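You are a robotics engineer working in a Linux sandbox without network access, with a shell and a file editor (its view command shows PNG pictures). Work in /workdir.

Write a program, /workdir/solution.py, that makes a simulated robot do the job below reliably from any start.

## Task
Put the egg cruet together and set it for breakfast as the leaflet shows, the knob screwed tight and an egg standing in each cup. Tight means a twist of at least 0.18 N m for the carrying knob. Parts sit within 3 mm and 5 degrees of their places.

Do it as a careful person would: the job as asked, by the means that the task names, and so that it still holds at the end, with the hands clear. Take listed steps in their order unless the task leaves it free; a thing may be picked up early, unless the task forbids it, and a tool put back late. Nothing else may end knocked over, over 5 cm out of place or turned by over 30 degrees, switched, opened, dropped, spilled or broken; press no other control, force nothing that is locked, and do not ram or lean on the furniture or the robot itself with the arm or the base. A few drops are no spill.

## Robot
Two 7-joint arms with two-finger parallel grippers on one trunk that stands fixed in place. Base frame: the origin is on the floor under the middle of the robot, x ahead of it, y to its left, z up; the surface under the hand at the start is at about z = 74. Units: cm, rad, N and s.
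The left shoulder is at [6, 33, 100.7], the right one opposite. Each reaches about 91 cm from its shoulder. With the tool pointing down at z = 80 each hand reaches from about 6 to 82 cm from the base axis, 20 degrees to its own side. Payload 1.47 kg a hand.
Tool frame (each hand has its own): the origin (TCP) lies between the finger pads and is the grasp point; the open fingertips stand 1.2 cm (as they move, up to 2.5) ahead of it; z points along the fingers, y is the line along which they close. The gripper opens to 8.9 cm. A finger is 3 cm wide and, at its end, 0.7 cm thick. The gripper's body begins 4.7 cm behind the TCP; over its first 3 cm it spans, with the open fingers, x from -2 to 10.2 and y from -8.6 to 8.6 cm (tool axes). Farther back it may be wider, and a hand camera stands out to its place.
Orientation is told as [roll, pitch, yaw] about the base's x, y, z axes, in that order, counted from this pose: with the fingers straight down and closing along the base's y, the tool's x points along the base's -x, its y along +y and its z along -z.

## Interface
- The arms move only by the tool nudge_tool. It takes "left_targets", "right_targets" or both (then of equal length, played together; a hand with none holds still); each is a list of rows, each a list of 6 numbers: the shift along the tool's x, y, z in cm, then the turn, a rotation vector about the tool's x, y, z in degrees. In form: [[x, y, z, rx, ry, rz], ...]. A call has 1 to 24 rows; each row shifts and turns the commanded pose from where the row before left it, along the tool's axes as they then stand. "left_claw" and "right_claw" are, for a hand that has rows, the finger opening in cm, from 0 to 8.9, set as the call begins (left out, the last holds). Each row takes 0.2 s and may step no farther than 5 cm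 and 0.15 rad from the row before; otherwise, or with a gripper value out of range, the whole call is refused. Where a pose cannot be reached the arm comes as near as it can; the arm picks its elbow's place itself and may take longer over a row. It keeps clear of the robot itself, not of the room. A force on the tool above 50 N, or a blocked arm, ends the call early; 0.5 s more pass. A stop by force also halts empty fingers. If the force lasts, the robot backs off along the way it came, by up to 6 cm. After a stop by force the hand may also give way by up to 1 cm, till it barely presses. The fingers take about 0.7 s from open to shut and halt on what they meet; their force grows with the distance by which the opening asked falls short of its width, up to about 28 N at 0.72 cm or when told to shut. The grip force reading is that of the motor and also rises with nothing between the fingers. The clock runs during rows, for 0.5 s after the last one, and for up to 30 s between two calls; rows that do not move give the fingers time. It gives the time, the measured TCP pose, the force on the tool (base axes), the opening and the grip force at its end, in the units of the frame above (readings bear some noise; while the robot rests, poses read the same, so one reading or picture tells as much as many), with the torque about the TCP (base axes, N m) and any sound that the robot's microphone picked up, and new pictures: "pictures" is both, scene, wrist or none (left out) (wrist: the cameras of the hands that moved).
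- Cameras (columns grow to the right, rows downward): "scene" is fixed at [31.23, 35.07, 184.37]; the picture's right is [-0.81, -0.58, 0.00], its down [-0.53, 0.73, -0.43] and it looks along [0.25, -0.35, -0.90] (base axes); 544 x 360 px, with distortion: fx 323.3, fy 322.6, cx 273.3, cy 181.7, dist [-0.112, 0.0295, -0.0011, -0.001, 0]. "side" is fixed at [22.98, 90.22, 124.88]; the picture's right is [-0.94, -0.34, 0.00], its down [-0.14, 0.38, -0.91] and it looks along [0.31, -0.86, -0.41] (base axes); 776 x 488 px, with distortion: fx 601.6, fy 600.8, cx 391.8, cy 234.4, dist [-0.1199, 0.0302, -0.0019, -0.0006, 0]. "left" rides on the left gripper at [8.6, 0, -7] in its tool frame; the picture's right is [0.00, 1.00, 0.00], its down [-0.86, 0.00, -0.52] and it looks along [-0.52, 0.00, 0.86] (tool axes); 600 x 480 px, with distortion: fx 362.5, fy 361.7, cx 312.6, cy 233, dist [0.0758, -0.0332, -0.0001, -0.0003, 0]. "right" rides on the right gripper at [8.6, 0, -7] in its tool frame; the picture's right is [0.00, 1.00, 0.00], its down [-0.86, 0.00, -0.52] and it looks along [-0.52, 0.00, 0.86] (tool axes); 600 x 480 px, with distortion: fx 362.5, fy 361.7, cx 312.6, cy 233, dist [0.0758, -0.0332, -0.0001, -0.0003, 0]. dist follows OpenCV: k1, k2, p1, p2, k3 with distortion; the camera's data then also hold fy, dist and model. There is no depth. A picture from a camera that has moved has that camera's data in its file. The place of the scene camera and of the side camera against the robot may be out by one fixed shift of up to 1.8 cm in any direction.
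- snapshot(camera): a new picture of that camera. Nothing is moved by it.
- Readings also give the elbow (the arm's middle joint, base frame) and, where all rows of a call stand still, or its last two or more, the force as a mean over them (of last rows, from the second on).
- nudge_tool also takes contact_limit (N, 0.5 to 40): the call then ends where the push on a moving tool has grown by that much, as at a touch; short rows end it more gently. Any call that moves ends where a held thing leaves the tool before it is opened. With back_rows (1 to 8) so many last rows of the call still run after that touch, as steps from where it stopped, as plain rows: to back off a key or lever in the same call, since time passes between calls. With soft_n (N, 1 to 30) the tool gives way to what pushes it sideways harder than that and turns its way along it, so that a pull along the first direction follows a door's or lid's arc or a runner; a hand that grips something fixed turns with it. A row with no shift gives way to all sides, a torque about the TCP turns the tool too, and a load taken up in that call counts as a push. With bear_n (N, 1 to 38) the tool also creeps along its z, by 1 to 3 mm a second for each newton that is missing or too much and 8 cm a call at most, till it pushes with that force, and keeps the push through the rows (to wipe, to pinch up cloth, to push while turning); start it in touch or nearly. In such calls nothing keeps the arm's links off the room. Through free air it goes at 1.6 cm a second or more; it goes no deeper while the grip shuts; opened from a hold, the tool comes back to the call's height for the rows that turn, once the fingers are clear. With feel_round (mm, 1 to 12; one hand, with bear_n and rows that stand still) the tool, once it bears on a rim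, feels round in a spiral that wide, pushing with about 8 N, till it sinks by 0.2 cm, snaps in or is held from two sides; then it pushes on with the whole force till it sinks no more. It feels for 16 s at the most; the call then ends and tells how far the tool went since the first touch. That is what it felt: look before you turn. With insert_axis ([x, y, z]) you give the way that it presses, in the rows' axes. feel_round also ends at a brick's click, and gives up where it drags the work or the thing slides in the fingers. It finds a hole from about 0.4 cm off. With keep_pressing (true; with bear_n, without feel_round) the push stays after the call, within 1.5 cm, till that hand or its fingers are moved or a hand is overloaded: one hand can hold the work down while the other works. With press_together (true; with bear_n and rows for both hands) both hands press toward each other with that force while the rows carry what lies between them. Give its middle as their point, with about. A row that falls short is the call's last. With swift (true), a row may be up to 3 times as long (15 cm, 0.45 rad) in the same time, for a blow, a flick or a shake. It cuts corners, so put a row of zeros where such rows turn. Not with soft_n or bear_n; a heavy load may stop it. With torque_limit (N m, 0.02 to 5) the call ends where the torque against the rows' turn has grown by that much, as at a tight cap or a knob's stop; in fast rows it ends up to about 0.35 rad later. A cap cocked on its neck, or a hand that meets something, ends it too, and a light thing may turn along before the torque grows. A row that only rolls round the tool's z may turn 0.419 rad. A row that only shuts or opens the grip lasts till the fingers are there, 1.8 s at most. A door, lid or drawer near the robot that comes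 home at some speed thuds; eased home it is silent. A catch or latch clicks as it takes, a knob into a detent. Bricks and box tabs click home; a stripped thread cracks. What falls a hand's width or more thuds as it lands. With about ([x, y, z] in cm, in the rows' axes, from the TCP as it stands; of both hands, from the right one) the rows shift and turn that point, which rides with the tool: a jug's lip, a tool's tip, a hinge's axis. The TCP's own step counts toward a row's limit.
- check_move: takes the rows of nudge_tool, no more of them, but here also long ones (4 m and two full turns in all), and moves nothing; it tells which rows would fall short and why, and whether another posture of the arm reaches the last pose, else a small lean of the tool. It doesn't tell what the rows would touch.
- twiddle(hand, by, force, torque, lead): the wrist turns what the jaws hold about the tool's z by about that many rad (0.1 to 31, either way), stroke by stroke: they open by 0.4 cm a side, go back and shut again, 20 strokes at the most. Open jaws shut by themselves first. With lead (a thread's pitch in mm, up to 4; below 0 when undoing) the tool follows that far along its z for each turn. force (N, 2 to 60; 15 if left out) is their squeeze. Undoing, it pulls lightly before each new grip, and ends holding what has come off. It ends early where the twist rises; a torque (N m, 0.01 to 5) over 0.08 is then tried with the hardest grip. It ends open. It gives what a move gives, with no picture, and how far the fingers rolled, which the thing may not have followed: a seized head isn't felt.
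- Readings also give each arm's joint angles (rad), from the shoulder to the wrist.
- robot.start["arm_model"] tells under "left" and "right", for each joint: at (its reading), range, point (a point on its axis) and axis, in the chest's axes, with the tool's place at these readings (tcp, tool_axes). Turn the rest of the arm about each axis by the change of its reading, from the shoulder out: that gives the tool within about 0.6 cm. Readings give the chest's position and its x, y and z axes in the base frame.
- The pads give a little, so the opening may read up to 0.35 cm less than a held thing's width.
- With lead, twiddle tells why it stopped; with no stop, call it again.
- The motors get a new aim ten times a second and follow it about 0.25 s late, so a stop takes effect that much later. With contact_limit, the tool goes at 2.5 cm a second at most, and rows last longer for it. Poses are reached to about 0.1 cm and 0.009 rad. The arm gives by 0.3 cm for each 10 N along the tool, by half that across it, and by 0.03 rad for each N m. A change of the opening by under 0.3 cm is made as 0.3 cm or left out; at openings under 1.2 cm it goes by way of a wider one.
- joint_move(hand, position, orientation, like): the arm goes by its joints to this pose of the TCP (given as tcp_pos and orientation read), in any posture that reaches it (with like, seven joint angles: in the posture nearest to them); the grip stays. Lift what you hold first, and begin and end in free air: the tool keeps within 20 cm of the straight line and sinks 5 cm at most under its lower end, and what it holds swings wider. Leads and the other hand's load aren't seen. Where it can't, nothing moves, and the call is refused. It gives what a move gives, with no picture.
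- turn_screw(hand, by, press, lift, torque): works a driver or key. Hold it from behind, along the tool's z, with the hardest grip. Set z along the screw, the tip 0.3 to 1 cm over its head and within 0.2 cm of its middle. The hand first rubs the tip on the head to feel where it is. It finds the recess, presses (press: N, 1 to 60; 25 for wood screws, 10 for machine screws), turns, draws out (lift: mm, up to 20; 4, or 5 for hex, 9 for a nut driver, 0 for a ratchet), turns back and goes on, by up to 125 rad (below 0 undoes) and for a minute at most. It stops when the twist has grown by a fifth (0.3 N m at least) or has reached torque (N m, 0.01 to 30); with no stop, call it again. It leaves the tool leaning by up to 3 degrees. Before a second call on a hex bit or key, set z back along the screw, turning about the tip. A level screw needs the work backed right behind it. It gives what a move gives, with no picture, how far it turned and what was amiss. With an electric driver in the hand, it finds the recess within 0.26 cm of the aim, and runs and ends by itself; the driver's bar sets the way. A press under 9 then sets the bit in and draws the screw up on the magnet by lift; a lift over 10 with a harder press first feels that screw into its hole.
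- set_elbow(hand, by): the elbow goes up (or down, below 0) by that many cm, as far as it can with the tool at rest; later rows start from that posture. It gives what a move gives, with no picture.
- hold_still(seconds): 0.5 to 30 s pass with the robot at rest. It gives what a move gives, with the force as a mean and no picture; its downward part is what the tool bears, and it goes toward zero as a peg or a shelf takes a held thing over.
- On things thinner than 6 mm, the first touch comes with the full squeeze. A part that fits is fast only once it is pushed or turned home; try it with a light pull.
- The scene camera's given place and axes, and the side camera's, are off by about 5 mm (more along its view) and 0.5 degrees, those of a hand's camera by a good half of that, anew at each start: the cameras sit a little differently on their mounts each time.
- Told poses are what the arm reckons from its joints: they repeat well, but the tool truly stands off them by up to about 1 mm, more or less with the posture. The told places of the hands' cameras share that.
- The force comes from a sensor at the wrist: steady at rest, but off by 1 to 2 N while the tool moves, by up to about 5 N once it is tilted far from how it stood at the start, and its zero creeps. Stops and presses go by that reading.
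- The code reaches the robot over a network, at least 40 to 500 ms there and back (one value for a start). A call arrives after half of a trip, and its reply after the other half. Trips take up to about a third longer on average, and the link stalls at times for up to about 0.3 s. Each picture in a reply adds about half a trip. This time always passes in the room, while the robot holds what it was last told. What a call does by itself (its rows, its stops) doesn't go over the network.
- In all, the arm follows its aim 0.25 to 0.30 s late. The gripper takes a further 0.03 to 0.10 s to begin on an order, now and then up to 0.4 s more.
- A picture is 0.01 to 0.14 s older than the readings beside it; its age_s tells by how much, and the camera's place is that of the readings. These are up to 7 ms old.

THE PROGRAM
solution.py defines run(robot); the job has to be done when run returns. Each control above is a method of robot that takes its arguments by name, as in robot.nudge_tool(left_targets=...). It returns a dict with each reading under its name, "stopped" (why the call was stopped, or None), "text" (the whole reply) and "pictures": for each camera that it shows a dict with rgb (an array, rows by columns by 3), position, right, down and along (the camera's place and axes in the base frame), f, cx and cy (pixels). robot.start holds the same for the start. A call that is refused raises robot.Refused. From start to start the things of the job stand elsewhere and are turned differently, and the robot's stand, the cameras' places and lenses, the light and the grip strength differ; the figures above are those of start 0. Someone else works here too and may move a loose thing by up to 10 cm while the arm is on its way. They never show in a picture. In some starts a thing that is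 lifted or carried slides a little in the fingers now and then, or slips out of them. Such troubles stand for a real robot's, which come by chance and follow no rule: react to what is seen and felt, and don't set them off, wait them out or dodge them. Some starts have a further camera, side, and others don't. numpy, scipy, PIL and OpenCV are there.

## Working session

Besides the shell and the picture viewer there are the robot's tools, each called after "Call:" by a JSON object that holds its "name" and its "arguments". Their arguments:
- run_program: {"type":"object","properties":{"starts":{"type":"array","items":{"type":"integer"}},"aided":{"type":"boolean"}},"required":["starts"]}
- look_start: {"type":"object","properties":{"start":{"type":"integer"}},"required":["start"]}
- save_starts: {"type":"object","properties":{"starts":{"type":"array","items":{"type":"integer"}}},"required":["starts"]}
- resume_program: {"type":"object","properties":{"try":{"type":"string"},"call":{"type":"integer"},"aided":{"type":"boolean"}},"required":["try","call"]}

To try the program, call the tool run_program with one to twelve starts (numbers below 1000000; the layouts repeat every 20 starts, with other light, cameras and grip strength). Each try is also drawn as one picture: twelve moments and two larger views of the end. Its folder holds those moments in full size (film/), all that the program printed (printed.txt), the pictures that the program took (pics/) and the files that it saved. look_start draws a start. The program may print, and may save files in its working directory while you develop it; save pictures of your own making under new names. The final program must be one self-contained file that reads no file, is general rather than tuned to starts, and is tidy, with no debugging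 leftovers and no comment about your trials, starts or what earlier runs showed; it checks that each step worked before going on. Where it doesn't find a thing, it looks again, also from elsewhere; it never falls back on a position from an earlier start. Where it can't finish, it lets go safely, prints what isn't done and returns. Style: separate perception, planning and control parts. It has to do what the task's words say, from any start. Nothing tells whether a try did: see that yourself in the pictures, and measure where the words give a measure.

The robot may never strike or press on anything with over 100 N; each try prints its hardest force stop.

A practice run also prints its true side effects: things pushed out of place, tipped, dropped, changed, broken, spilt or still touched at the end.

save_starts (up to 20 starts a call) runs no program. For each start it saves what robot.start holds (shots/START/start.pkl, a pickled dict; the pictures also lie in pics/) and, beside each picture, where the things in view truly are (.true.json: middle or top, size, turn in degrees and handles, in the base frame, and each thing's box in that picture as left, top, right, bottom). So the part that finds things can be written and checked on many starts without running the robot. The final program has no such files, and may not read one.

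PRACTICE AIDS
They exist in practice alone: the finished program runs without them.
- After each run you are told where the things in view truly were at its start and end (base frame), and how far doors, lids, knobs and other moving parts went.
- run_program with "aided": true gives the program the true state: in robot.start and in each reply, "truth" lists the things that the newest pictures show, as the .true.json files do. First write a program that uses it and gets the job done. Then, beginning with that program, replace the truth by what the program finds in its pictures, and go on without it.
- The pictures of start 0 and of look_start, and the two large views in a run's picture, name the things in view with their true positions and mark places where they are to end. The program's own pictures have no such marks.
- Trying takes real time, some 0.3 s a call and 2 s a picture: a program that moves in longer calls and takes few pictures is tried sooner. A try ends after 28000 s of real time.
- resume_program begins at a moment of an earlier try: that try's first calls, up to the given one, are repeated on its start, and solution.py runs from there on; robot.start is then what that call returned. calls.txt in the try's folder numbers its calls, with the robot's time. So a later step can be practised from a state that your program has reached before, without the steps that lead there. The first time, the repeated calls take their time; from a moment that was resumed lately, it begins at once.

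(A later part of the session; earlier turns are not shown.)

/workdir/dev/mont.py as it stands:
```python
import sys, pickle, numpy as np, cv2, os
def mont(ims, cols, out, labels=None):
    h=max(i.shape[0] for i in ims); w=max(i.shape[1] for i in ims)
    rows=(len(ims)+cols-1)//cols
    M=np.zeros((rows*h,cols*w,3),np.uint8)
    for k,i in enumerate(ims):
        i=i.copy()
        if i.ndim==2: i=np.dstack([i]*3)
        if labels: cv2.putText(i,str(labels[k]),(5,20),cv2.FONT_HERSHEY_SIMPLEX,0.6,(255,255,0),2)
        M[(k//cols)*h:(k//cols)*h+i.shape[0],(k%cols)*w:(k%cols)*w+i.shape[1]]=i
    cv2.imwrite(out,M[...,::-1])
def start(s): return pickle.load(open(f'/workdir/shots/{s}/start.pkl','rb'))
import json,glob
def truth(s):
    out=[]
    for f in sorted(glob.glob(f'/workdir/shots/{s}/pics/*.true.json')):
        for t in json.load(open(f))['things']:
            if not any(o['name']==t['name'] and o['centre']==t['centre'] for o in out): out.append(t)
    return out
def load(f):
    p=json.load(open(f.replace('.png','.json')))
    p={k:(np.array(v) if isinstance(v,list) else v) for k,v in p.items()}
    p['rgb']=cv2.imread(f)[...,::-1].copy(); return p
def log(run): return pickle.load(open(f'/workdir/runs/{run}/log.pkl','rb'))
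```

```bash
cd /workdir; cat src/54_lookout.py src/56_handler.py src/60_job.py
```

```text
class Lookout:
    """Takes the hands' cameras to where they are needed and keeps the scene up to date."""

    def __init__(self, arms):
        self.arms, self.scene = arms, arms.scene
        self.surveyed = False

    def calibrate_camera(self, arm):
        """Correct a camera's mount by views of the base, which the left one thereby also finds exactly."""
        scene, middle = self.scene, self.scene.base[:3, 3]
        way = middle - arm.body.shoulder
        bearing = np.degrees(np.arctan2(way[1], way[0]))
        poses = list(tool_pose(middle, bearing, 22) @ shift(z=-20) @ turn(Z, (-135, -45, 45, 135)))
        poses += [tool_pose(middle, bearing + side, 40) @ shift(z=-19) for side in (-55, 55)]
        views = self.arms.tour(arm, [(pose, None) for pose in poses])
        mount, base, used = calibrate(views, scene.base)
        dbg('calib', arm.hand, used, mount[:3, 3], np.degrees(Rotation.from_matrix(mount[:3, :3]).as_rotvec()), base[:3, 3], np.degrees(Rotation.from_matrix(base[:3, :3]).as_rotvec()))  #DBG
        if used < 3:
            raise Trouble("the base can't be seen well enough")
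        if arm is self.arms.left:
            scene.set_base(base)
        correction = (scene.base - base)[:3, 3]
        arm.mount, arm.offset = mount, arm.offset + correction
        for view in views:
            view.pose = shift(*correction) @ view.told @ mount
        return [views[1], views[-1]]

    def survey(self, arm):
        """Pictures from above of the arm's half of the table."""
        x, y = self.scene.base[:2, 3]
        eyes = [(x + dx, y + arm.body.side * dy, self.scene.level + 35)
                for dx, dy in ((10, 12), (10, 35), (-2, 43), (-2, 20), (-14, 14), (-14, 38))]
        axes = tool_pose((0, 0, 0), 0, 31) @ CAMERA
        return self.arms.tour(arm, [(pose, None) for pose in frame(axes[:3, :3], eyes) @ inverse(CAMERA)])

    def circle(self, arm):
        """Pictures of the cruet from round the arm's side of it."""
        middle = self.scene.base[:3, 3] + 4 * Z
        poses = [tool_pose(middle, -arm.body.side * bearing, tilt) @ shift(z=-19) @ turn(Z, spin)
                 for bearing, tilt, spin in ((10, 20, 180), (65, 25, 180), (65, 25, 90 * arm.body.side), (35, 15, 0))]
        return self.arms.tour(arm, [(pose, None) for pose in poses])

    def look_round(self):
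        """Find the base, the furniture and the parts."""
        scene, views = self.scene, []
        if not scene.base_seen and not scene.find_base(self.survey(self.arms.left)):
            raise Trouble("the base isn't to be seen")
        for arm in self.arms:
            arm.mount = np.eye(4)
            views += self.calibrate_camera(arm) + self.survey(arm)
        scene.find_table(views)
        scene.find_fixtures(views)
        self.surveyed = True
        self.find_parts(views)

    def find_parts(self, views):
        """Find the missing parts in the views, and go close to what is doubtful."""
        scene, examined, sightings = self.scene, [], []
        for part in scene.find_parts(views):
            alike = [other for other in examined if other.model is part.model]
            if scene.missing(part.model) and scene.plausible(part.model, part.pose) and len(alike) < 5 \
                    and all(np.linalg.norm(part.centre - other.centre) > 2 for other in alike):
                examined.append(part)
                if self.inspect(part):
                    sightings.append(part)
                    scene.adopt(sightings, SURE)
        scene.adopt(sightings, LIKELY)

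    def look_again(self, fixed):
        """Go over the whole table anew for all parts but the fixed ones."""
        dbg('LOOK AGAIN')  #DBG
        scene, views = self.scene, []
        for arm in self.arms.in_turn():
            views += self.survey(arm) + self.circle(arm)[:2]
        doubtful = [part for part in scene.parts if part not in fixed and not scene.confirm(part, views)]
        gone = [part for part in doubtful if not self.inspect(part)]
        dbg('gone', [(part.model.name, show(part.model, part.pose)) for part in gone])  #DBG
        scene.parts = [part for part in scene.parts if part not in gone]
        self.find_parts(views)

    def inspect(self, part):
        """Look at a part from close by and from two sides; tells whether it is still about where it was."""
        options = {arm: viewpoints(self.scene, arm.body, arm.joints, part) for arm in self.arms}
        for arm in sorted(self.arms, key=lambda arm: options[arm][1] - 2.5 * (arm is self.arms.busy)):
            views = self.arms.tour(arm, options[arm][0])
            if len(views) > 1:
                dump('inspect', views, self.scene, part)  #DBG
                return self.scene.locate(part, views)
        return False


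TIGHT, THREAD_PITCH = 0.26, 1.0


class Handler:
    """Carries out transfers: takes a part, carries it, sets it down and lets go."""

    def __init__(self, arms):
        self.arms, self.scene = arms, arms.scene
        self.knob_tight = False

    def move(self, planner, transfer):
        arm, part = next(arm for arm in self.arms if arm.body is transfer.body), planner.part
        opening = planner.opening(transfer.grip, transfer.pick, transfer.source)
        self.approach(arm, part, transfer.pick, opening)
        self.close(arm, part, transfer, opening)
        if transfer.target:
            view = arm.look()
            dump('held', [view], self.scene, part, arm.pose @ arm.hold.pose)  #DBG
            arm.hold.size_up(view, arm.pose, self.scene.blockers(part))
        self.lift(arm, transfer, opening)
        if transfer.target:
            self.deliver(arm, transfer.grip, transfer.target, transfer.put)
        else:
            view = arm.look()
            dump('held', [view], self.scene, part, arm.pose @ arm.hold.pose)  #DBG
            arm.hold.size_up_askew(view, arm.pose, self.scene.obstacles(part))
            self.free_hand(arm)

    def approach(self, arm, part, reach, opening):
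        """Bring the open fingers round a part, after a last look at it."""
        model = part.model
        self.arms.travel(arm, shift(*reach.way) @ reach.tool, reach.joints)
        view = arm.look(opening)
        found = fit(model, part.pose, [view], self.scene.blockers(part), SLIDING, reaches=(10, 6, 4, 2))
        dbg('ready', (found.pose - part.pose)[:3, 3], 'q %.2f %.2f %.1f' % (found.outline, found.paint, found.sight), 'opening', opening)  #DBG
        dump('ready', [view], self.scene, part, found.pose)  #DBG
        if found.sight > 0.15 and found.quality < DOUBTFUL:
            raise Trouble(f"the {model.name} is no longer where it was")
        pose = found.pose if found.sight > 0.15 else part.pose
        tool, part.pose = shift(*(model.centre(pose) - part.centre)) @ reach.tool, pose
        if not arm.glide((shift(*reach.way / 4) @ tool, 1.0), (tool, 0.3), contact_limit=6):
            dbg('met', (arm.pose - tool)[:3, 3], arm.force)  #DBG
            arm.glide((shift(*reach.way) @ tool, 1.0))
            raise Trouble(f"the fingers met something on the way to the {model.name}")

    def close(self, arm, part, transfer, opening):
        """Shut the fingers; a knob that is on its stud is also unscrewed."""
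        grip, model = transfer.grip, part.model
        arm.set_opening(0)
        if transfer.source.name == "knob":
            self.unscrew(arm)
        margin = min(0.55, 0.65 * grip.width)
        if not -margin < arm.width - grip.width < grip.extra + margin:
            dbg('width', arm.width)  #DBG
            self.release(arm, opening, transfer.pick.way)
            raise Trouble(f"the fingers didn't close on the {model.name} as they should")
        pose = model.aligned(inverse(arm.pose) @ part.pose, inverse(grip.tool))
        if transfer.target:
            pose[1, 3] -= model.centre(pose)[1]
        arm.hold = Hold(part, pose, arm.width)

    def lift(self, arm, transfer, opening):
        start = arm.pose
        if not arm.glide((shift(z=1) @ start, 0.3), (shift(z=transfer.source.rise) @ start, 1.5), contact_limit=7):
            name = arm.hold.part.model.name
            arm.glide((start, 0.3), contact_limit=12)
            self.release(arm, opening, transfer.pick.way)
            raise Trouble(f"the {name} couldn't be lifted")

    def deliver(self, arm, grip, target, reach):
        """Set the held part down at the target; where it has slid too far for that, find a new way or a stop."""
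        hold, tries = arm.hold, 0
        while tries < 3:
            wanted = reach.tool @ inverse(grip.tool)
            self.arms.travel(arm, shift(z=target.rise) @ wanted @ inverse(hold.pose), reach.joints)
            drift = self.aim(arm, target)
            tries += 1
            if (hold.part.model.deviation(hold.pose, inverse(grip.tool)) > (0.3, 5, 5)).any():
                grip, target, reach = self.way_down(arm, [target])
                tries -= 0.5
            elif self.seat(arm, drift @ wanted @ inverse(hold.pose), target):
                if hold.part.model is KNOB and target.name:
                    self.screw(arm)
                hold.part.pose = hold.part.model.levelled(wanted)
                planner = Planner(self.scene, [arm.body], hold.part)
                self.release(arm, min(planner.opening(grip, reach, target), grip.width + 1.2), reach.way)
                return
        raise Trouble(f"the {hold.part.model.name} doesn't go into its place")

    def way_down(self, arm, targets=()):
        """The grip as it now is, with the first of the targets or else a stop where it lets the hand put its part."""
        part = arm.hold.part
        grip = Grip(inverse(arm.hold.pose), arm.hold.width, 0.0, True)
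        planner = Planner(self.scene, [arm.body], part, grips=[grip])
        for stations in [[target] for target in targets] + list(planner.stops()):
            options = [(station, reach) for station in stations for reach in planner.reaches(station).values()]
            if options:
                station, reach = min(options, key=lambda option: option[1].cost)
                dbg('way down', station.name, show(part.model, station.pose), reach.cost)  #DBG
                return grip, station, reach
        raise Trouble(f"there is no way to put the {part.model.name} down")

    def aim(self, arm, target):
        """Look at the held part and at its target; gives the shift that the target turns out to have."""
        scene, hold, view = self.scene, arm.hold, arm.look()
        shows = hold.follow(view, arm.pose, scene.obstacles(hold.part).grown(0.2))
        dbg('aim', err(hold.part.model, arm.pose @ hold.pose))  #DBG
        dump('aim', [view], scene, hold.part, arm.pose @ hold.pose)  #DBG
        if not shows:
            raise Trouble(f"the {hold.part.model.name} can't be made out in the hand")
        hold.part.pose = arm.pose @ hold.pose
        return scene.drift(target, [view]) if target.name else np.eye(4)

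    def seat(self, arm, tool, target):
        """Lower the held part until it bears; where it stops short, push, then feel for the hole.

        Tells whether it is down; if not, it is lifted again.
        """
        def height():
            return (arm.pose - tool)[2, 3]

        depth, down = target.depth, (-Z @ tool[:3, :3]).tolist()
        entry = [(depth - 0.3, 0.1), (0.4, 0.3)] if depth > 1 and target.model is not EGG else []
        legs = [(depth + 0.5, 0.6)] + entry + [(-0.5 if depth else -1.0, 0.1)]
        arm.glide((shift(z=depth + 1.2) @ tool, 1.0), contact_limit=6)
        for _ in range(3):
            before = height()
            arm.glide(*[(frame(tool[:3, :3], arm.pose[:3, 3] + (level - before) * Z), pace)
                        for level, pace in legs if level < before], contact_limit=4)
            dbg('lowered', (arm.pose - tool)[:3, 3], arm.force, arm.width)  #DBG
            touch = height()
            if touch > target.slack and depth:
                arm.nudge(np.zeros((4, 6)), bear_n=6, insert_axis=down)
                dbg('pushed', (arm.pose - tool)[:3, 3], arm.force)  #DBG
            if height() > max(target.slack, touch - 0.3) and depth and target.model is not EGG:
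                arm.nudge(np.zeros((2, 6)), bear_n=6, feel_round=3, insert_axis=down)
                dbg('felt', (arm.pose - tool)[:3, 3], arm.force)  #DBG
            if height() < target.slack:
                return True
            if height() > touch - 0.3:
                break
        arm.glide((shift(z=target.rise - height()) @ arm.pose, 1.0))
        return False

    def screw(self, arm):
        """Turn the knob until the twist tells that it is tight."""
        arm.hold = None
        for _ in range(4):
            arm.call("twiddle", hand=arm.hand, by=15, force=20, torque=TIGHT, lead=THREAD_PITCH)
            dbg('twiddled', arm.pose[:3, 3], arm.force, arm.torque, arm.width)  #DBG
            if arm.stopped:
                self.knob_tight = "torque" in arm.stopped
                break

    def unscrew(self, arm):
        """Turn the knob back until it is free, and hold it."""
        self.knob_tight, start = False, arm.pose
        for _ in range(4):
            arm.call("twiddle", hand=arm.hand, by=-15, force=20, torque=2 * TIGHT, lead=-THREAD_PITCH)
            dbg('untwiddled', arm.pose[:3, 3], arm.force, arm.torque, arm.width)  #DBG
            if arm.stopped:
                break
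        arm.glide((frame(start[:3, :3], arm.pose[:3, 3]), 1.0))
        arm.set_opening(0)

    def release(self, arm, opening, way):
        arm.hold = None
        arm.set_opening(opening)
        arm.glide((shift(*way / 4) @ arm.pose, 0.5), (shift(*way) @ arm.pose, 1.5))

    def free_hand(self, arm):
        """Put down what the hand holds: neatly if that can be done, else by lowering it until it bears."""
        try:
            self.deliver(arm, *self.way_down(arm))
        except Trouble as trouble:
            dbg('free_hand', trouble)  #DBG
            if not arm.hold:
                raise
        if arm.hold:
            hold = arm.hold
            spot = min(Planner(self.scene, [], hold.part).free_spots(), key=lambda s: np.linalg.norm(s - arm.pose[:3, 3]))
            self.arms.travel(arm, frame(arm.pose[:3, :3], spot + 14 * Z), arm.joints)
            arm.glide((shift(z=-14) @ arm.pose, 0.3), contact_limit=4)
            hold.part.pose = arm.pose @ hold.pose
            self.release(arm, arm.width + 1.2, BACK_OFF * Z)


# ======================================================================================
# The job
# ======================================================================================

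TOLERANCES = {COLUMN: (0.27, 4, 12), BAR: (0.27, 4, 12), KNOB: (0.45, 7, 12), CUP: (0.27, 4, 12), EGG: (0.3, 4.5, 12),
              POT: (0.3, 4, 12), SPOON: (0.4, 7, 14)}
REVIEWED = (0.3, 5, 14)
MOST_SETBACKS, MOST_MOVES = 9, 7


class Job:
    """Works through the leaflet's steps in their order."""

    def __init__(self, robot):
        left, right = Arm(robot, "left"), Arm(robot, "right")
        self.scene = Scene([arm.view_of(robot.start["pictures"][arm.hand]) for arm in (left, right)])
        self.arms = Arms(left, right, self.scene)
        self.lookout, self.handler = Lookout(self.arms), Handler(self.arms)

    def open_places(self):
        return [goal for goal in self.scene.places if goal not in self.scene.filled]

    def sits(self, part, goal, leeway=1.0):
        """Whether a part that has just been located is in its place; the knob also has to be tight."""
        if self.scene.seat_of(part.model, part.pose) is not goal or part.model is KNOB and not self.handler.knob_tight:
            return False
        self.scene.track_base(part.views)
        wanted = self.scene.drift(goal, part.views) @ goal.pose
        dbg('deviation', goal.name, part.model.deviation(part.pose, wanted), part.centre - part.model.centre(wanted))  #DBG
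        return (part.model.deviation(part.pose, wanted) < leeway * np.array(TOLERANCES[part.model])).all()

    def plan(self, part, goal):
        planner = Planner(self.scene, [arm.body for arm in self.arms], part)
        seat = self.scene.seat_of(part.model, part.pose)
        return planner, planner.plan(Place(part.model, part.pose, *(seat.depth, seat.name) if seat else ()), goal)

    def choose(self, goal):
        """The part that is to fill a place: the one that is there already, or the one that gets there most easily."""
        scene = self.scene
        parts = [part for part in scene.parts if part.model is goal.model and part not in scene.filled.values()]
        if goal.model is POT:
            pots = sorted((part for part in scene.parts if part.model is POT), key=lambda pot: np.median(pot.tones))
            dbg('pots', [np.median(pot.tones) for pot in pots])  #DBG
            parts = [pots[goal.name == "salt pot"]] if len(pots) == 2 else []
        if not parts:
            raise Trouble(f"there is no {goal.model.name} to be seen")
        there = [part for part in parts if scene.seat_of(part.model, part.pose) is goal]
        if there or len(parts) == 1:
            return (there + parts)[0]
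        return min(parts, key=lambda part: sum(step.cost for step in self.plan(part, goal)[1]) or np.inf)

    def fill(self, goal):
        """Move a part until it is seen to sit in its place."""
        part = self.choose(goal)
        for _ in range(MOST_MOVES):
            if not self.lookout.inspect(part):
                raise Trouble(f"the {part.model.name} is not where it was")
            if self.sits(part, goal):
                self.scene.filled[goal] = part
                return
            planner, plan = self.plan(part, goal)
            dbg('plan', goal.name, [desc(t) for t in plan])  #DBG
            if not plan:
                raise Trouble(f"there is no way to bring the {part.model.name} to its place")
            self.handler.move(planner, plan[0])
        raise Trouble(f"the {part.model.name} doesn't stay in its place")

    def review(self):
        """Look over the finished cruet, and strike off what isn't in its place after all."""
        scene = self.scene
        views = [view for arm in self.arms.in_turn() for view in self.lookout.circle(arm)]
        for goal, part in list(scene.filled.items()):
            if not (self.built_in(goal) or scene.confirm(part, views, REVIEWED)
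                    or self.lookout.inspect(part) and self.sits(part, goal, 1.3)):
                dbg('review strikes', goal.name)  #DBG
                del scene.filled[goal]

    def built_in(self, goal):
        """Whether what is in a place is held fast by the post or hidden under something that is in place."""
        return goal.model in (COLUMN, BAR, KNOB) or any(other.on == goal.name for other in self.scene.filled)

    def recover(self):
        """Empty the hands and find out where everything is now."""
        scene = self.scene
        for arm in self.arms:
            if arm.hold:
                self.handler.free_hand(arm)
            self.arms.draw_up(arm)
        self.lookout.look_again([part for goal, part in scene.filled.items() if self.built_in(goal)])
        scene.filled = {goal: part for goal, part in scene.filled.items()
                        if part in scene.parts and scene.seat_of(part.model, part.pose) is goal}

    def work(self):
        """Fill the places; whatever goes wrong, look again and go on from what is found."""
        for _ in range(MOST_SETBACKS):
            try:
                self.recover() if self.lookout.surveyed else self.lookout.look_round()
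                while self.open_places():
                    self.fill(self.open_places()[0])
                self.review()
                if not self.open_places():
                    return
            except Exception as trouble:
                import traceback; dbg('TROUBLE', trouble if isinstance(trouble, Trouble) else 'Traceback ' + traceback.format_exc())  #DBG
                print("setback:", trouble)

    def finish(self):
        """Leave the hands empty and clear, and tell what isn't done."""
        for arm in self.arms.in_turn():
            try:
                if arm.hold:
                    self.handler.free_hand(arm)
                self.arms.draw_up(arm)
                self.arms.park(arm)
            except Trouble as trouble:
                print(f"the {arm.hand} arm couldn't be put away: {trouble}")
        names = [goal.name for goal in self.open_places()]
        print("not done: " + ", ".join(names) if names else "the cruet is put together and set")


def run(robot):
    job = Job(robot)
    job.work()
    job.finish()
```

```bash
cd /workdir/dev; cat ed.py hook.py build.py; cat t16.py; cat lib.py | head -70; ls /workdir; ls /workdir/runs 2>/dev/null | tail -15; free -m; nproc; df -h /workdir | tail -1
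```

```text
def rep(name, old, new, count=1):
    import glob
    p=glob.glob(f'/workdir/src/{name}*.py')[0]; s=open(p).read()
    assert old in s, (name, old[:60])
    open(p,'w').write(s.replace(old,new) if count==0 else s.replace(old,new,count))
def cut(name, a, b, new):
    import glob
    p=glob.glob(f'/workdir/src/{name}*.py')[0]; s=open(p).read()
    i=s.index(a); j=s.index(b,i) if b else len(s)
    open(p,'w').write(s[:i]+new+s[j:])
# ---- development hook (never in the final file) ----
import os, pickle, time, sys
np.set_printoptions(suppress=True, linewidth=200, precision=2)
_LOG = None; _TRUTH = []; _CLOCK = [0]; _N = [0]; _PICS = [0]
def dbg(*a):
    s = ' '.join('%.2f' % x if isinstance(x, (float, np.floating)) else str(x) for x in a)
    if _LOG: print('[%d %.0f %.0f]' % (_N[0], _CLOCK[0], time.process_time()), s, file=_LOG, flush=True)
    elif VERBOSE: print(s)
VERBOSE = True
def show(model, pose):
    return '%s t%.0f h%.0f' % (model.centre(pose).round(2), angle(pose[:3, 2], Z), np.degrees(np.arctan2(pose[1, 2], pose[0, 2])))
_NAMES = {'column': 'wooden column', 'cup': 'egg cup', 'egg': 'boiled egg', 'spoon': 'egg spoon'}
def err(model, pose):
    c = [t for t in _TRUTH if t['name'].endswith(model.name)]
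    if not c: return ''
    t = min(c, key=lambda t: np.linalg.norm(t['centre'] - model.centre(pose)))
    return 'ERR %s truth tilt %s' % ((model.centre(pose) - t['centre']).round(2), t['tilt'])
_D = [0]
def dump(name, views, scene, part=None, pose=None, base=None):
    if not _LOG: return
    sol = lambda s: (s.poses, s.halves, s.roundings)
    out = [dict(pic=v._pic, pose=v.pose, told=v.told, hand=sol(v.hand)) for v in views]
    pickle.dump(dict(views=out, base=scene.base, table=scene.table, trays=scene.trays, furn=sol(scene.furniture), parts=[(p.model.name, p.pose) for p in scene.parts if p is not part],
                     part=part and (part.model.name, part.pose), pose=pose, basefit=base, truth=list(_TRUTH)), open('d%03d_%s.pkl' % (_N[0], name), 'wb'))
def desc(t):
    if not t.put: return '%s:%.1f(t%.0f>0)@t999 fetch'%('L' if t.body.side>0 else 'R',t.pick.cost,angle(t.pick.tool[:3,2],-Z))
    return '%s:%.1f+%.1f+%.1f(t%.0f>%.0f)%s'%('L' if t.body.side>0 else 'R',t.grip.cost,t.pick.cost,t.put.cost,angle(t.pick.tool[:3,2],-Z),angle(t.put.tool[:3,2],-Z),'' if t.target.name else '@t%.0f'%angle(t.target.pose[:3,2],Z))
_view_init = View.__init__
def _vi(self, picture, *a, **k):
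    _view_init(self, picture, *a, **k); self._pic = picture
View.__init__ = _vi
class Spy:
    def __init__(s, robot): s.r = robot; s.start = robot.start; s.Refused = robot.Refused; s.last = robot.start
    def __getattr__(s, name):
        def f(**k):
            _N[0] += 1
            try: r = getattr(s.r, name)(**k)
            except s.Refused as e: dbg('REFUSED', name, e, np.round(k.get('position', 0), 1), np.round(k.get('like', 0), 2), 'from', np.round(s.last.get(k.get('hand', 'left') + '_joint angles'), 2)); raise
            _CLOCK[0] = r.get('clock', _CLOCK[0]); s.last = r
            if r.get('truth') is not None and r.get('pictures'): _TRUTH[:] = r['truth']
            extra = [l for l in r.get('text', '').split('\n') if l and not l.startswith(('clock', 'left_', 'right_', 'chest', 'truth', 'left joints', 'right joints'))]
            if r.get('stopped') or any('sound' in e or 'hear' in e for e in extra) or name == 'twiddle' or k.get('feel_round'): dbg('   >>', name, str(r.get('stopped')).split('; the comm')[0].replace('the force on the tool changed by as much as was asked', 'touch'), '|', ' | '.join(e for e in extra if not e.startswith('stopped'))[:200])
            return r
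        return f
def hooked(main):
    def run(robot):
        global _LOG
        _LOG = open('log.txt', 'w')
        try:
            import re; from json import load as _l; from glob import glob as _g
            s = int(re.search(r'start(\d+)', os.getcwd()).group(1)) % 20
            _TRUTH[:] = [t for f in _g(f'/workdir/shots/{s}/pics/*.true.json') for t in _l(open(f))['things']]
        except Exception as e: dbg('no truth', e)
        try: main(Spy(robot))
        except Exception:
            import traceback; dbg(traceback.format_exc()); print('CRASH', traceback.format_exc()[-300:])
        dbg('end')
    return run
import glob,sys
src=''.join(open(f).read() for f in sorted(glob.glob('/workdir/src/*.py')))
if sys.argv[1:]==['final']:
    src=''.join(l for l in src.splitlines(True) if not l.rstrip().endswith('#DBG'))
    open('/workdir/solution.py','w').write(src.rstrip()+'\n')
else:
    src+=open('/workdir/dev/hook.py').read()
    for f in sys.argv[1:]: src+=open(f).read()
    src+='\nrun = hooked(run)\n'
    open('/workdir/solution.py','w').write(src)
compile(open('/workdir/solution.py').read(),'solution.py','exec')
exec(open('/workdir/dev/lib.py').read())
import sys,time
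VERBOSE=False
def scene_of(s):
    d=pickle.load(open(f'/workdir/tmp/scene{s}.pkl','rb')); sc=Scene.__new__(Scene); sc.filled={}; sc.set_base(d['base']); sc.trays=d['trays']; sc.furniture=Solids(*d['furn'])
    sc.holders=[h.at(sc.trays[1]) for h in TRAY_HOLDERS]; M={m.name:m for m in STOCK}; sc.parts=[Part(M[n],p) for n,p in d['parts']]; return sc
if __name__=='__main__':
  for s in map(int,sys.argv[1:]):
    sc=scene_of(s); st=start(s%20); bodies=[Kinematics(st,h) for h in ('left','right')]; bodies[0].other,bodies[1].other=bodies[::-1]; placed=set(); t0=time.time(); out=[]; n=0
    for goal in sc.places:
        c=[p for p in sc.parts if p.model is goal.model and p not in placed]
        if not c: out.append(goal.name+' MISSING'); continue
        res=[]
        for p in c:
            seat=sc.seat_of(p.model,p.pose)
            plan=Planner(sc,bodies,p).plan(Place(p.model,p.pose,seat.depth if seat else 0),goal)
            if plan: res.append((sum(t.cost for t in plan),p,plan))
            if plan and res[-1][0]<8: break
        if not res: out.append(goal.name+' NOPLAN '+show(c[0].model,c[0].pose)); p=c[0]
        else:
            cost,p,plan=min(res,key=lambda r:r[0]); n+=len(plan)
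            if max(max(t.pick.cost,t.put.cost if t.put else 9) for t in plan)>3.9 or len(plan)>2: out.append(goal.name+' '+' '.join(map(desc,plan)))
        p.pose=goal.pose; placed.add(p)
    print('==',s,sc.base[:2,3].round(0),'n',n,'%.0fs'%(time.time()-t0),' | '.join(out),flush=True)
import glob as _g, os as _o
for _f in sorted(_g.glob('/workdir/src/*.py')): exec(compile(open(_f).read(),_f,'exec'))
exec(open("/workdir/dev/hook.py").read())
from mont import mont, start, truth, load, log
np.set_printoptions(suppress=True,linewidth=200,precision=3)
def crop(v,c,r,out=300,pts=(),cols=((255,0,0),(0,255,0),(0,255,255))):
    uv,d=v.project(np.array(c,float)); R=r*v.focal[0]/d; k=R*2/out
    M=np.array([[k,0,uv[0]-R],[0,k,uv[1]-R]])
    im=np.clip(cv2.warpAffine(v.image,M,(out,out),flags=cv2.INTER_CUBIC|cv2.WARP_INVERSE_MAP),0,255).astype(np.uint8)
    for P,col in zip(pts,cols):
        for q in (v.project(P)[0]-(uv-R))/k:
            if 0<=q[0]<out-2 and 0<=q[1]<out-2: im[int(q[1]+.5):int(q[1]+.5)+2,int(q[0]+.5):int(q[0]+.5)+2]=col
    return im
def outline(shapes,pose,v):
    out=[]
    for s in shapes:
        P,T,ok=s.edges(place(inverse(pose),v.eye)[None]); out.append(place(pose,P[0][ok[0]]))
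    return np.concatenate(out)
import pickle, glob
def survey(s):
    f=glob.glob(f'/workdir/runs/00[78]_start{s}/survey.pkl')[0]
    d=pickle.load(open(f,'rb')); views=[]
    for o in d['views']:
        v=View(o['pic']); v.pose=o['pose']; v.told=o['told']; v.hand=Solids(*o['hand']); views.append(v)
    sc=Scene.__new__(Scene); sc.filled={}; sc.set_base(d['base']); sc.trays=[]; sc.holders=[]; sc.furniture=NOTHING; sc.parts=[]
    _TRUTH[:]=truth(s%20)
    return views,sc
def plane(v,o,u,w,ur,vr,res,step=1,gain=1):
    us=np.arange(ur[0],ur[1],res); vs=np.arange(vr[1],vr[0],-res)
    W,U=np.meshgrid(vs,us,indexing='ij'); P=np.asarray(o)+U[...,None]*np.asarray(u)+W[...,None]*np.asarray(w)
    im=np.clip(gain*cv2.remap(v.image,v.project(P)[0].astype(np.float32),None,cv2.INTER_CUBIC),0,255).astype(np.uint8)
    for a in np.arange(np.ceil(ur[0]/step)*step,ur[1],step):
        c=int(round((a-ur[0])/res))
        if c<im.shape[1]: im[::6,c]=(0,255,255); cv2.putText(im,'%g'%a,(c+1,im.shape[0]-3),0,0.4,(255,0,0),1)
    for a in np.arange(np.ceil(vr[0]/step)*step,vr[1],step):
        r=int(round((vr[1]-a)/res))
        if r<im.shape[0]: im[r,::6]=(0,255,255); cv2.putText(im,'%g'%a,(1,r-1),0,0.4,(255,0,0),1)
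    return im
MODELS={m.name:m for m in STOCK}
def loaddump(f):
    d=pickle.load(open(f,'rb')); views=[]
    for o in d['views']:
        v=View(o['pic']); v.pose=o['pose']; v.told=o['told']; v.hand=Solids(*o['hand']); views.append(v)
    sc=Scene.__new__(Scene); sc.filled={}; sc.set_base(d['base']); sc.table=d['table']; sc.trays=d['trays']; sc.furniture=Solids(*d['furn'])
    sc.holders=[h.at(sc.trays[-1]) for h in TRAY_HOLDERS]; sc.parts=[Part(MODELS[n],p) for n,p in d['parts']]
    part=d['part'] and Part(MODELS[d['part'][0]],d['part'][1])
    _TRUTH[:]=d['truth']
    return views,sc,part,d
def seen(model,pose,v,blockers=NOTHING):
    P=outline(model.shapes,pose,v); return P[v.sees(P,blockers)]
bak
dev
pics
runs
shots
solution.py
src
start0
tmp
016_start0
017_start0
017_start2
018_start1
018_start10
018_start11
018_start14
018_start16
018_start17
018_start19
018_start3
018_start4
018_start6
018_start7
018_start9
               total        used        free      shared  buff/cache   available
Mem:            3984         309        3736          13         125        3675
Swap:              0           0           0
2
/dev/vda        252G  4.8G   77G   6% /
```

```bash
cd /workdir; for s in 10 16; do echo "== $s"; tail -4 runs/018_start$s/log.txt | cut -c1-220; done; grep -h -A2 REFUSED runs/018_start*/log.txt | cut -c1-420; cat dev/t27.py; grep -h "follow spoon\|held 0\." runs/018_start*/log.txt | cut -c1-170 | head -50
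```

```text
== 10
[113 224 37] held 2.36 [-0.05 -0.01  0.01] q 0.66 0.83 0.9 ERR [ 0.15  0.03 -0.02] truth tilt 0
[116 231 38] follow column [ 0.   -0.   -0.02  0.02  0.01 -0.02] [ 0.15 -0.21 -0.04] q 0.71 0.87 still 0.70 was 0.69 
[116 231 38] aim ERR [ 0.16 -0.01  0.07] truth tilt 0
[116 231 38] drift base [-0.03 -0.01  0.  ] q 0.98 0.90
== 16
[100 184 23] base [0.01 0.01] 0.01 q 0.96 1.77
[100 184 23] drift base [-0. -0.  0.] q 0.95 1.78
[100 184 23] deviation column [0.08 0.08 0.08] [ 0.08  0.   -0.  ]
[107 196 24] locate spoon bar [77.07 34.73 75.18] t0 h-129 q 0.75 1.00 2.0 ERR [ 0.17  0.13 -0.22] truth tilt 0
[77 122 35] REFUSED joint_move it found no way there; nothing moved [22.9 27.6 98.9] [ 1.4   0.17 -0.08  2.04 -1.28  0.36  0.12] from [ 0.72 -0.33 -0.01  2.45 -0.66  0.46  0.12]
[77 122 35] tour joint_move was refused: it found no way there; nothing moved
[77 122 35] no route right [ 0.72 -0.33 -0.01  2.45 -0.67  0.46  0.12] [1.12 0.47 0.07 1.95 1.26 0.24 0.77] [31.58 25.58 85.16]
--
[603 1416 147] REFUSED joint_move it found no way there; nothing moved [54.   6.1 87.5] [ 0.56  0.19 -0.    2.26 -1.59  0.39 -1.15] from [ 0.49  0.28  0.09  2.34 -1.07  0.04 -0.47]
[603 1416 147] TROUBLE joint_move was refused: it found no way there; nothing moved
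[603 1416 147] way down  [ 57.12 -23.56  77.84] t0 h-16 1.10
exec(open('/workdir/dev/t16.py').read().split("if __name__")[0])
for s,name in ((23,'spoon bar'),(30,'spoon bar'),(36,'pot'),(37,'pot')):
    sc=scene_of(s); st=start(s%20); bodies=[Kinematics(st,h) for h in ('left','right')]; bodies[0].other,bodies[1].other=bodies[::-1]
    for goal in sc.places:
        if goal.model.name==name: break
        p=[p for p in sc.parts if p.model is goal.model and p not in sc.filled.values()][0]; p.pose=goal.pose; sc.filled[goal]=p
    p=min([p for p in sc.parts if p.model.name==name and p.centre[0]>70],key=lambda p:p.centre[1])
    pl=Planner(sc,bodies,p); src=Place(p.model,p.pose)
    for _ in range(2):
        t0=time.time(); t=pl.fetch(src)[0]; T=t.pick.tool
        print(s,show(p.model,p.pose),'cost %.1f'%t.pick.cost,'tcp',T[:3,3].round(2),'z',T[:3,2].round(2),'y',T[:3,1].round(2),'way',t.pick.way.round(1),'extra %.2f'%t.grip.extra,'elbow %.2f'%t.pick.joints[3],'gaps',np.round(pl.hand_gaps(T[None],np.array([t.grip.width+t.grip.extra+.7]),t.pick.way[None],5),2).ravel(),'pad',place(t.grip.tool,fingertip(t.grip.width)*Z).round(2),'%.0fs'%(time.time()-t0))
[154 301 42] follow spoon bar [-0.02 -0.01  0.19 -0.01 -0.01  0.19] [-0.23 -0.54  0.25] q 0.65 0.82 still 0.24 was 0.76 SLID
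[686 1582 160] held 0.44 [ 0. -0.  0.] q 0.67 0.95 0.2 ERR [-0.07  0.19 -0.07] truth tilt 1
[690 1590 161] follow spoon [ 0.01 -0.02  0.04  0.14  0.05  0.04] [ 0.32 -0.63  0.13] q 0.73 0.62 still 0.70 was 0.71 
[720 1722 205] held 0.44 [0. 0. 0.] q 0.56 0.68 0.4 ERR [-0.03  0.08 -0.07] truth tilt 1
[725 1731 206] follow spoon [-0.66  0.03  0.1   0.49 -0.05  0.  ] [-0.39 -5.66  0.08] q 0.57 0.70 still 0.51 was 0.60 
[754 1794 208] held 0.44 [-0.  0. -0.] q 0.61 0.58 0.4 ERR [-0.04  0.2  -0.09] truth tilt 1
[759 1803 208] follow spoon [-0.09 -0.03 -0.01  0.07  0.01 -0.03] [ 0.19 -0.79  0.03] q 0.73 0.50 still 0.69 was 0.63 
[784 1857 209] held 0.48 [-0. -0. -0.] q 0.60 0.70 0.5 ERR [-0.02 -0.13 -0.12] truth tilt 2
[789 1866 210] follow spoon [-0.35  0.01  0.14  0.19 -0.04  0.  ] [-0.28 -2.72 -0.03] q 0.73 0.66 still 0.65 was 0.73 
[134 253 39] follow spoon bar [ 0.03  0.02 -0.07  0.02  0.03 -0.07] [ 0.14  0.39 -0.07] q 0.82 0.77 still 0.73 was 0.82 
[117 227 35] follow spoon bar [ 0.02  0.01 -0.04  0.02  0.01 -0.04] [0.17 0.1  0.  ] q 0.77 0.77 still 0.73 was 0.77 
[653 1798 225] held 0.44 [-0. -0. -0.] q 0.77 0.94 0.4 ERR [-0.02  0.17  0.03] truth tilt 1
[656 1806 225] follow spoon [ 0.15  0.07 -0.   -0.05 -0.03 -0.  ] [-0.49  0.97 -0.  ] q 0.76 0.53 still 0.72 was 0.81 
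[681 1864 228] held 0.44 [-0. -0. -0.] q 0.68 0.56 0.3 ERR [-0.08  0.24 -0.09] truth tilt 1
[686 1873 228] follow spoon [-0.03  0.06 -0.02  0.02 -0.02 -0.02] [-0.4  -0.24  0.02] q 0.78 0.46 still 0.71 was 0.73 
[707 1919 230] held 0.44 [-0. -0. -0.] q 0.42 0.91 0.4 ERR [-0.06  0.26 -0.05] truth tilt 1
[710 1926 230] follow spoon [-0.12  0.14 -0.04  0.06 -0.06 -0.03] [-0.97 -0.86 -0.05] q 0.80 0.54 still 0.39 was 0.79 SLID
[736 1984 231] held 0.44 [-0. -0.  0.] q 0.69 0.90 0.4 ERR [-0.08  0.29 -0.02] truth tilt 1
[743 2000 232] follow spoon [ 0.2   0.09 -0.02 -0.05  0.01  0.01] [-0.38  1.21  0.07] q 0.69 0.57 still 0.61 was 0.75 
[122 271 41] follow spoon bar [-0.02  0.    0.05 -0.02 -0.    0.04] [-0.21 -0.18  0.08] q 0.72 0.83 still 0.70 was 0.82 
[153 287 41] follow spoon bar [ 0.01 -0.01 -0.01  0.01 -0.   -0.01] [ 0.53  0.03 -0.15] q 0.72 0.83 still 0.72 was 0.80 
[325 656 95] follow spoon bar [-0.   -0.01  0.   -0.    0.    0.  ] [0.47 0.11 0.02] q 0.87 0.67 still 0.86 was 0.86 
[346 698 96] follow spoon bar [ 0.02 -0.   -0.01  0.02 -0.01 -0.01] [-0.55  0.01  0.04] q 0.83 0.78 still 0.82 was 0.81 
[756 1879 274] held 0.43 [-0. -0. -0.] q 0.60 0.71 0.3 ERR [ 0.05  0.16 -0.13] truth tilt 2
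[761 1888 274] follow spoon [ 0.32 -0.08 -0.01 -0.06  0.09  0.04] [ 0.8   1.87 -0.18] q 0.59 0.49 still 0.56 was 0.61 
[791 1956 276] held 0.43 [-0. -0. -0.] q 0.64 0.74 0.4 ERR [0.05 0.16 0.07] truth tilt 2
[796 1967 277] follow spoon [-0.85  0.09  0.19  0.55 -0.09 -0.09] [-0.92 -6.99 -0.01] q 0.53 0.78 still 0.47 was 0.61 
[826 2032 279] held 0.43 [ 0. -0.  0.] q 0.60 0.69 0.3 ERR [0.06 0.14 0.04] truth tilt 2
[831 2043 279] follow spoon [-0.15 -0.13  0.02  0.14  0.23 -0.01] [ 1.75 -1.46 -0.12] q 0.70 0.48 still 0.50 was 0.56 SLID
[858 2102 281] held 0.47 [-0. -0.  0.] q 0.65 0.88 0.5 ERR [-0.   -0.06  0.06] truth tilt 2
[863 2111 281] follow spoon [-0.24 -0.07  0.14  0.08  0.03  0.02] [ 0.42 -1.7  -0.22] q 0.59 0.78 still 0.51 was 0.66 
[121 252 35] follow spoon bar [-0.02  0.   -0.01 -0.02  0.01 -0.01] [ 0.15  0.11 -0.01] q 0.80 0.76 still 0.80 was 0.84 
[585 1508 137] held 0.43 [ 0. -0.  0.] q 0.40 1.00 0.1 ERR [ 0.04 -0.01 -0.02] truth tilt 1
[665 1754 186] held 0.43 [ 0.  0. -0.] q 0.53 0.67 0.3 ERR [ 0.08 -0.04  0.04] truth tilt 3
[670 1766 186] follow spoon [ 0.18 -0.11  0.04  0.1   0.11  0.06] [ 1.08  0.4  -0.16] q 0.69 0.52 still 0.59 was 0.59 
[700 1836 188] held 0.43 [0. 0. 0.] q 0.48 0.66 0.4 ERR [ 0.08 -0.01  0.01] truth tilt 1
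[705 1849 189] follow spoon [-0.19 -0.22  0.02  0.06  0.21 -0.  ] [ 2.06 -1.25 -0.45] q 0.53 0.56 still 0.46 was 0.59 
[734 1915 191] held 0.43 [-0.  0. -0.] q 0.38 0.81 0.3 ERR [0.09 0.   0.02] truth tilt 1
[739 1926 191] follow spoon [ 0.26 -0.22 -0.1  -0.28  0.23 -0.01] [ 2.15  2.72 -0.22] q 0.65 0.50 still 0.50 was 0.48 
[766 1988 193] held 0.48 [-0. -0.  0.] q 0.64 0.96 0.4 ERR [ 0.1  -0.04  0.  ] truth tilt 2
[771 1997 193] follow spoon [-0.29 -0.1   0.21  0.22  0.05  0.01] [ 0.67 -2.7  -0.3 ] q 0.61 0.74 still 0.55 was 0.67 
[165 309 43] follow spoon bar [-0.02  0.    0.01 -0.02  0.    0.01] [-0.   -0.14 -0.13] q 0.75 0.83 still 0.74 was 0.81 
[663 1610 205] held 0.44 [ 0. -0.  0.] q 0.56 0.57 0.4 ERR [ 0.13  0.14 -0.13] truth tilt 1
[668 1620 205] follow spoon [-0.2   0.03 -0.11 -0.04 -0.03 -0.15] [-0.25 -0.83  0.25] q 0.71 0.54 still 0.68 was 0.58 
[698 1692 213] held 0.44 [-0.  0. -0.] q 0.56 0.79 0.4 ERR [ 0.13  0.1  -0.07] truth tilt 1
[703 1702 214] follow spoon [-0.15 -0.08  0.06  0.06  0.09  0.01] [ 0.79 -1.02 -0.18] q 0.62 0.61 still 0.59 was 0.55 
[732 1763 216] held 0.44 [-0.  0. -0.] q 0.57 0.73 0.4 ERR [ 0.15 -0.07  0.  ] truth tilt 2
[736 1770 216] follow spoon [ 0.06  0.   -0.15 -0.26  0.02  0.04] [0.1  1.84 0.03] q 0.66 0.57 still 0.63 was 0.67 
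[762 1828 217] held 0.61 [0. 0. 0.] q 0.10 0.59 0.1 ERR [ 0.13  0.18 -0.02] truth tilt 1
[766 1836 217] follow spoon [-4.63 -0.03 -4.12  0.52  0.03  1.98] [  0.12 -39.92   0.32] q 0.45 0.10 still 0.00 was 0.00 SLID
```

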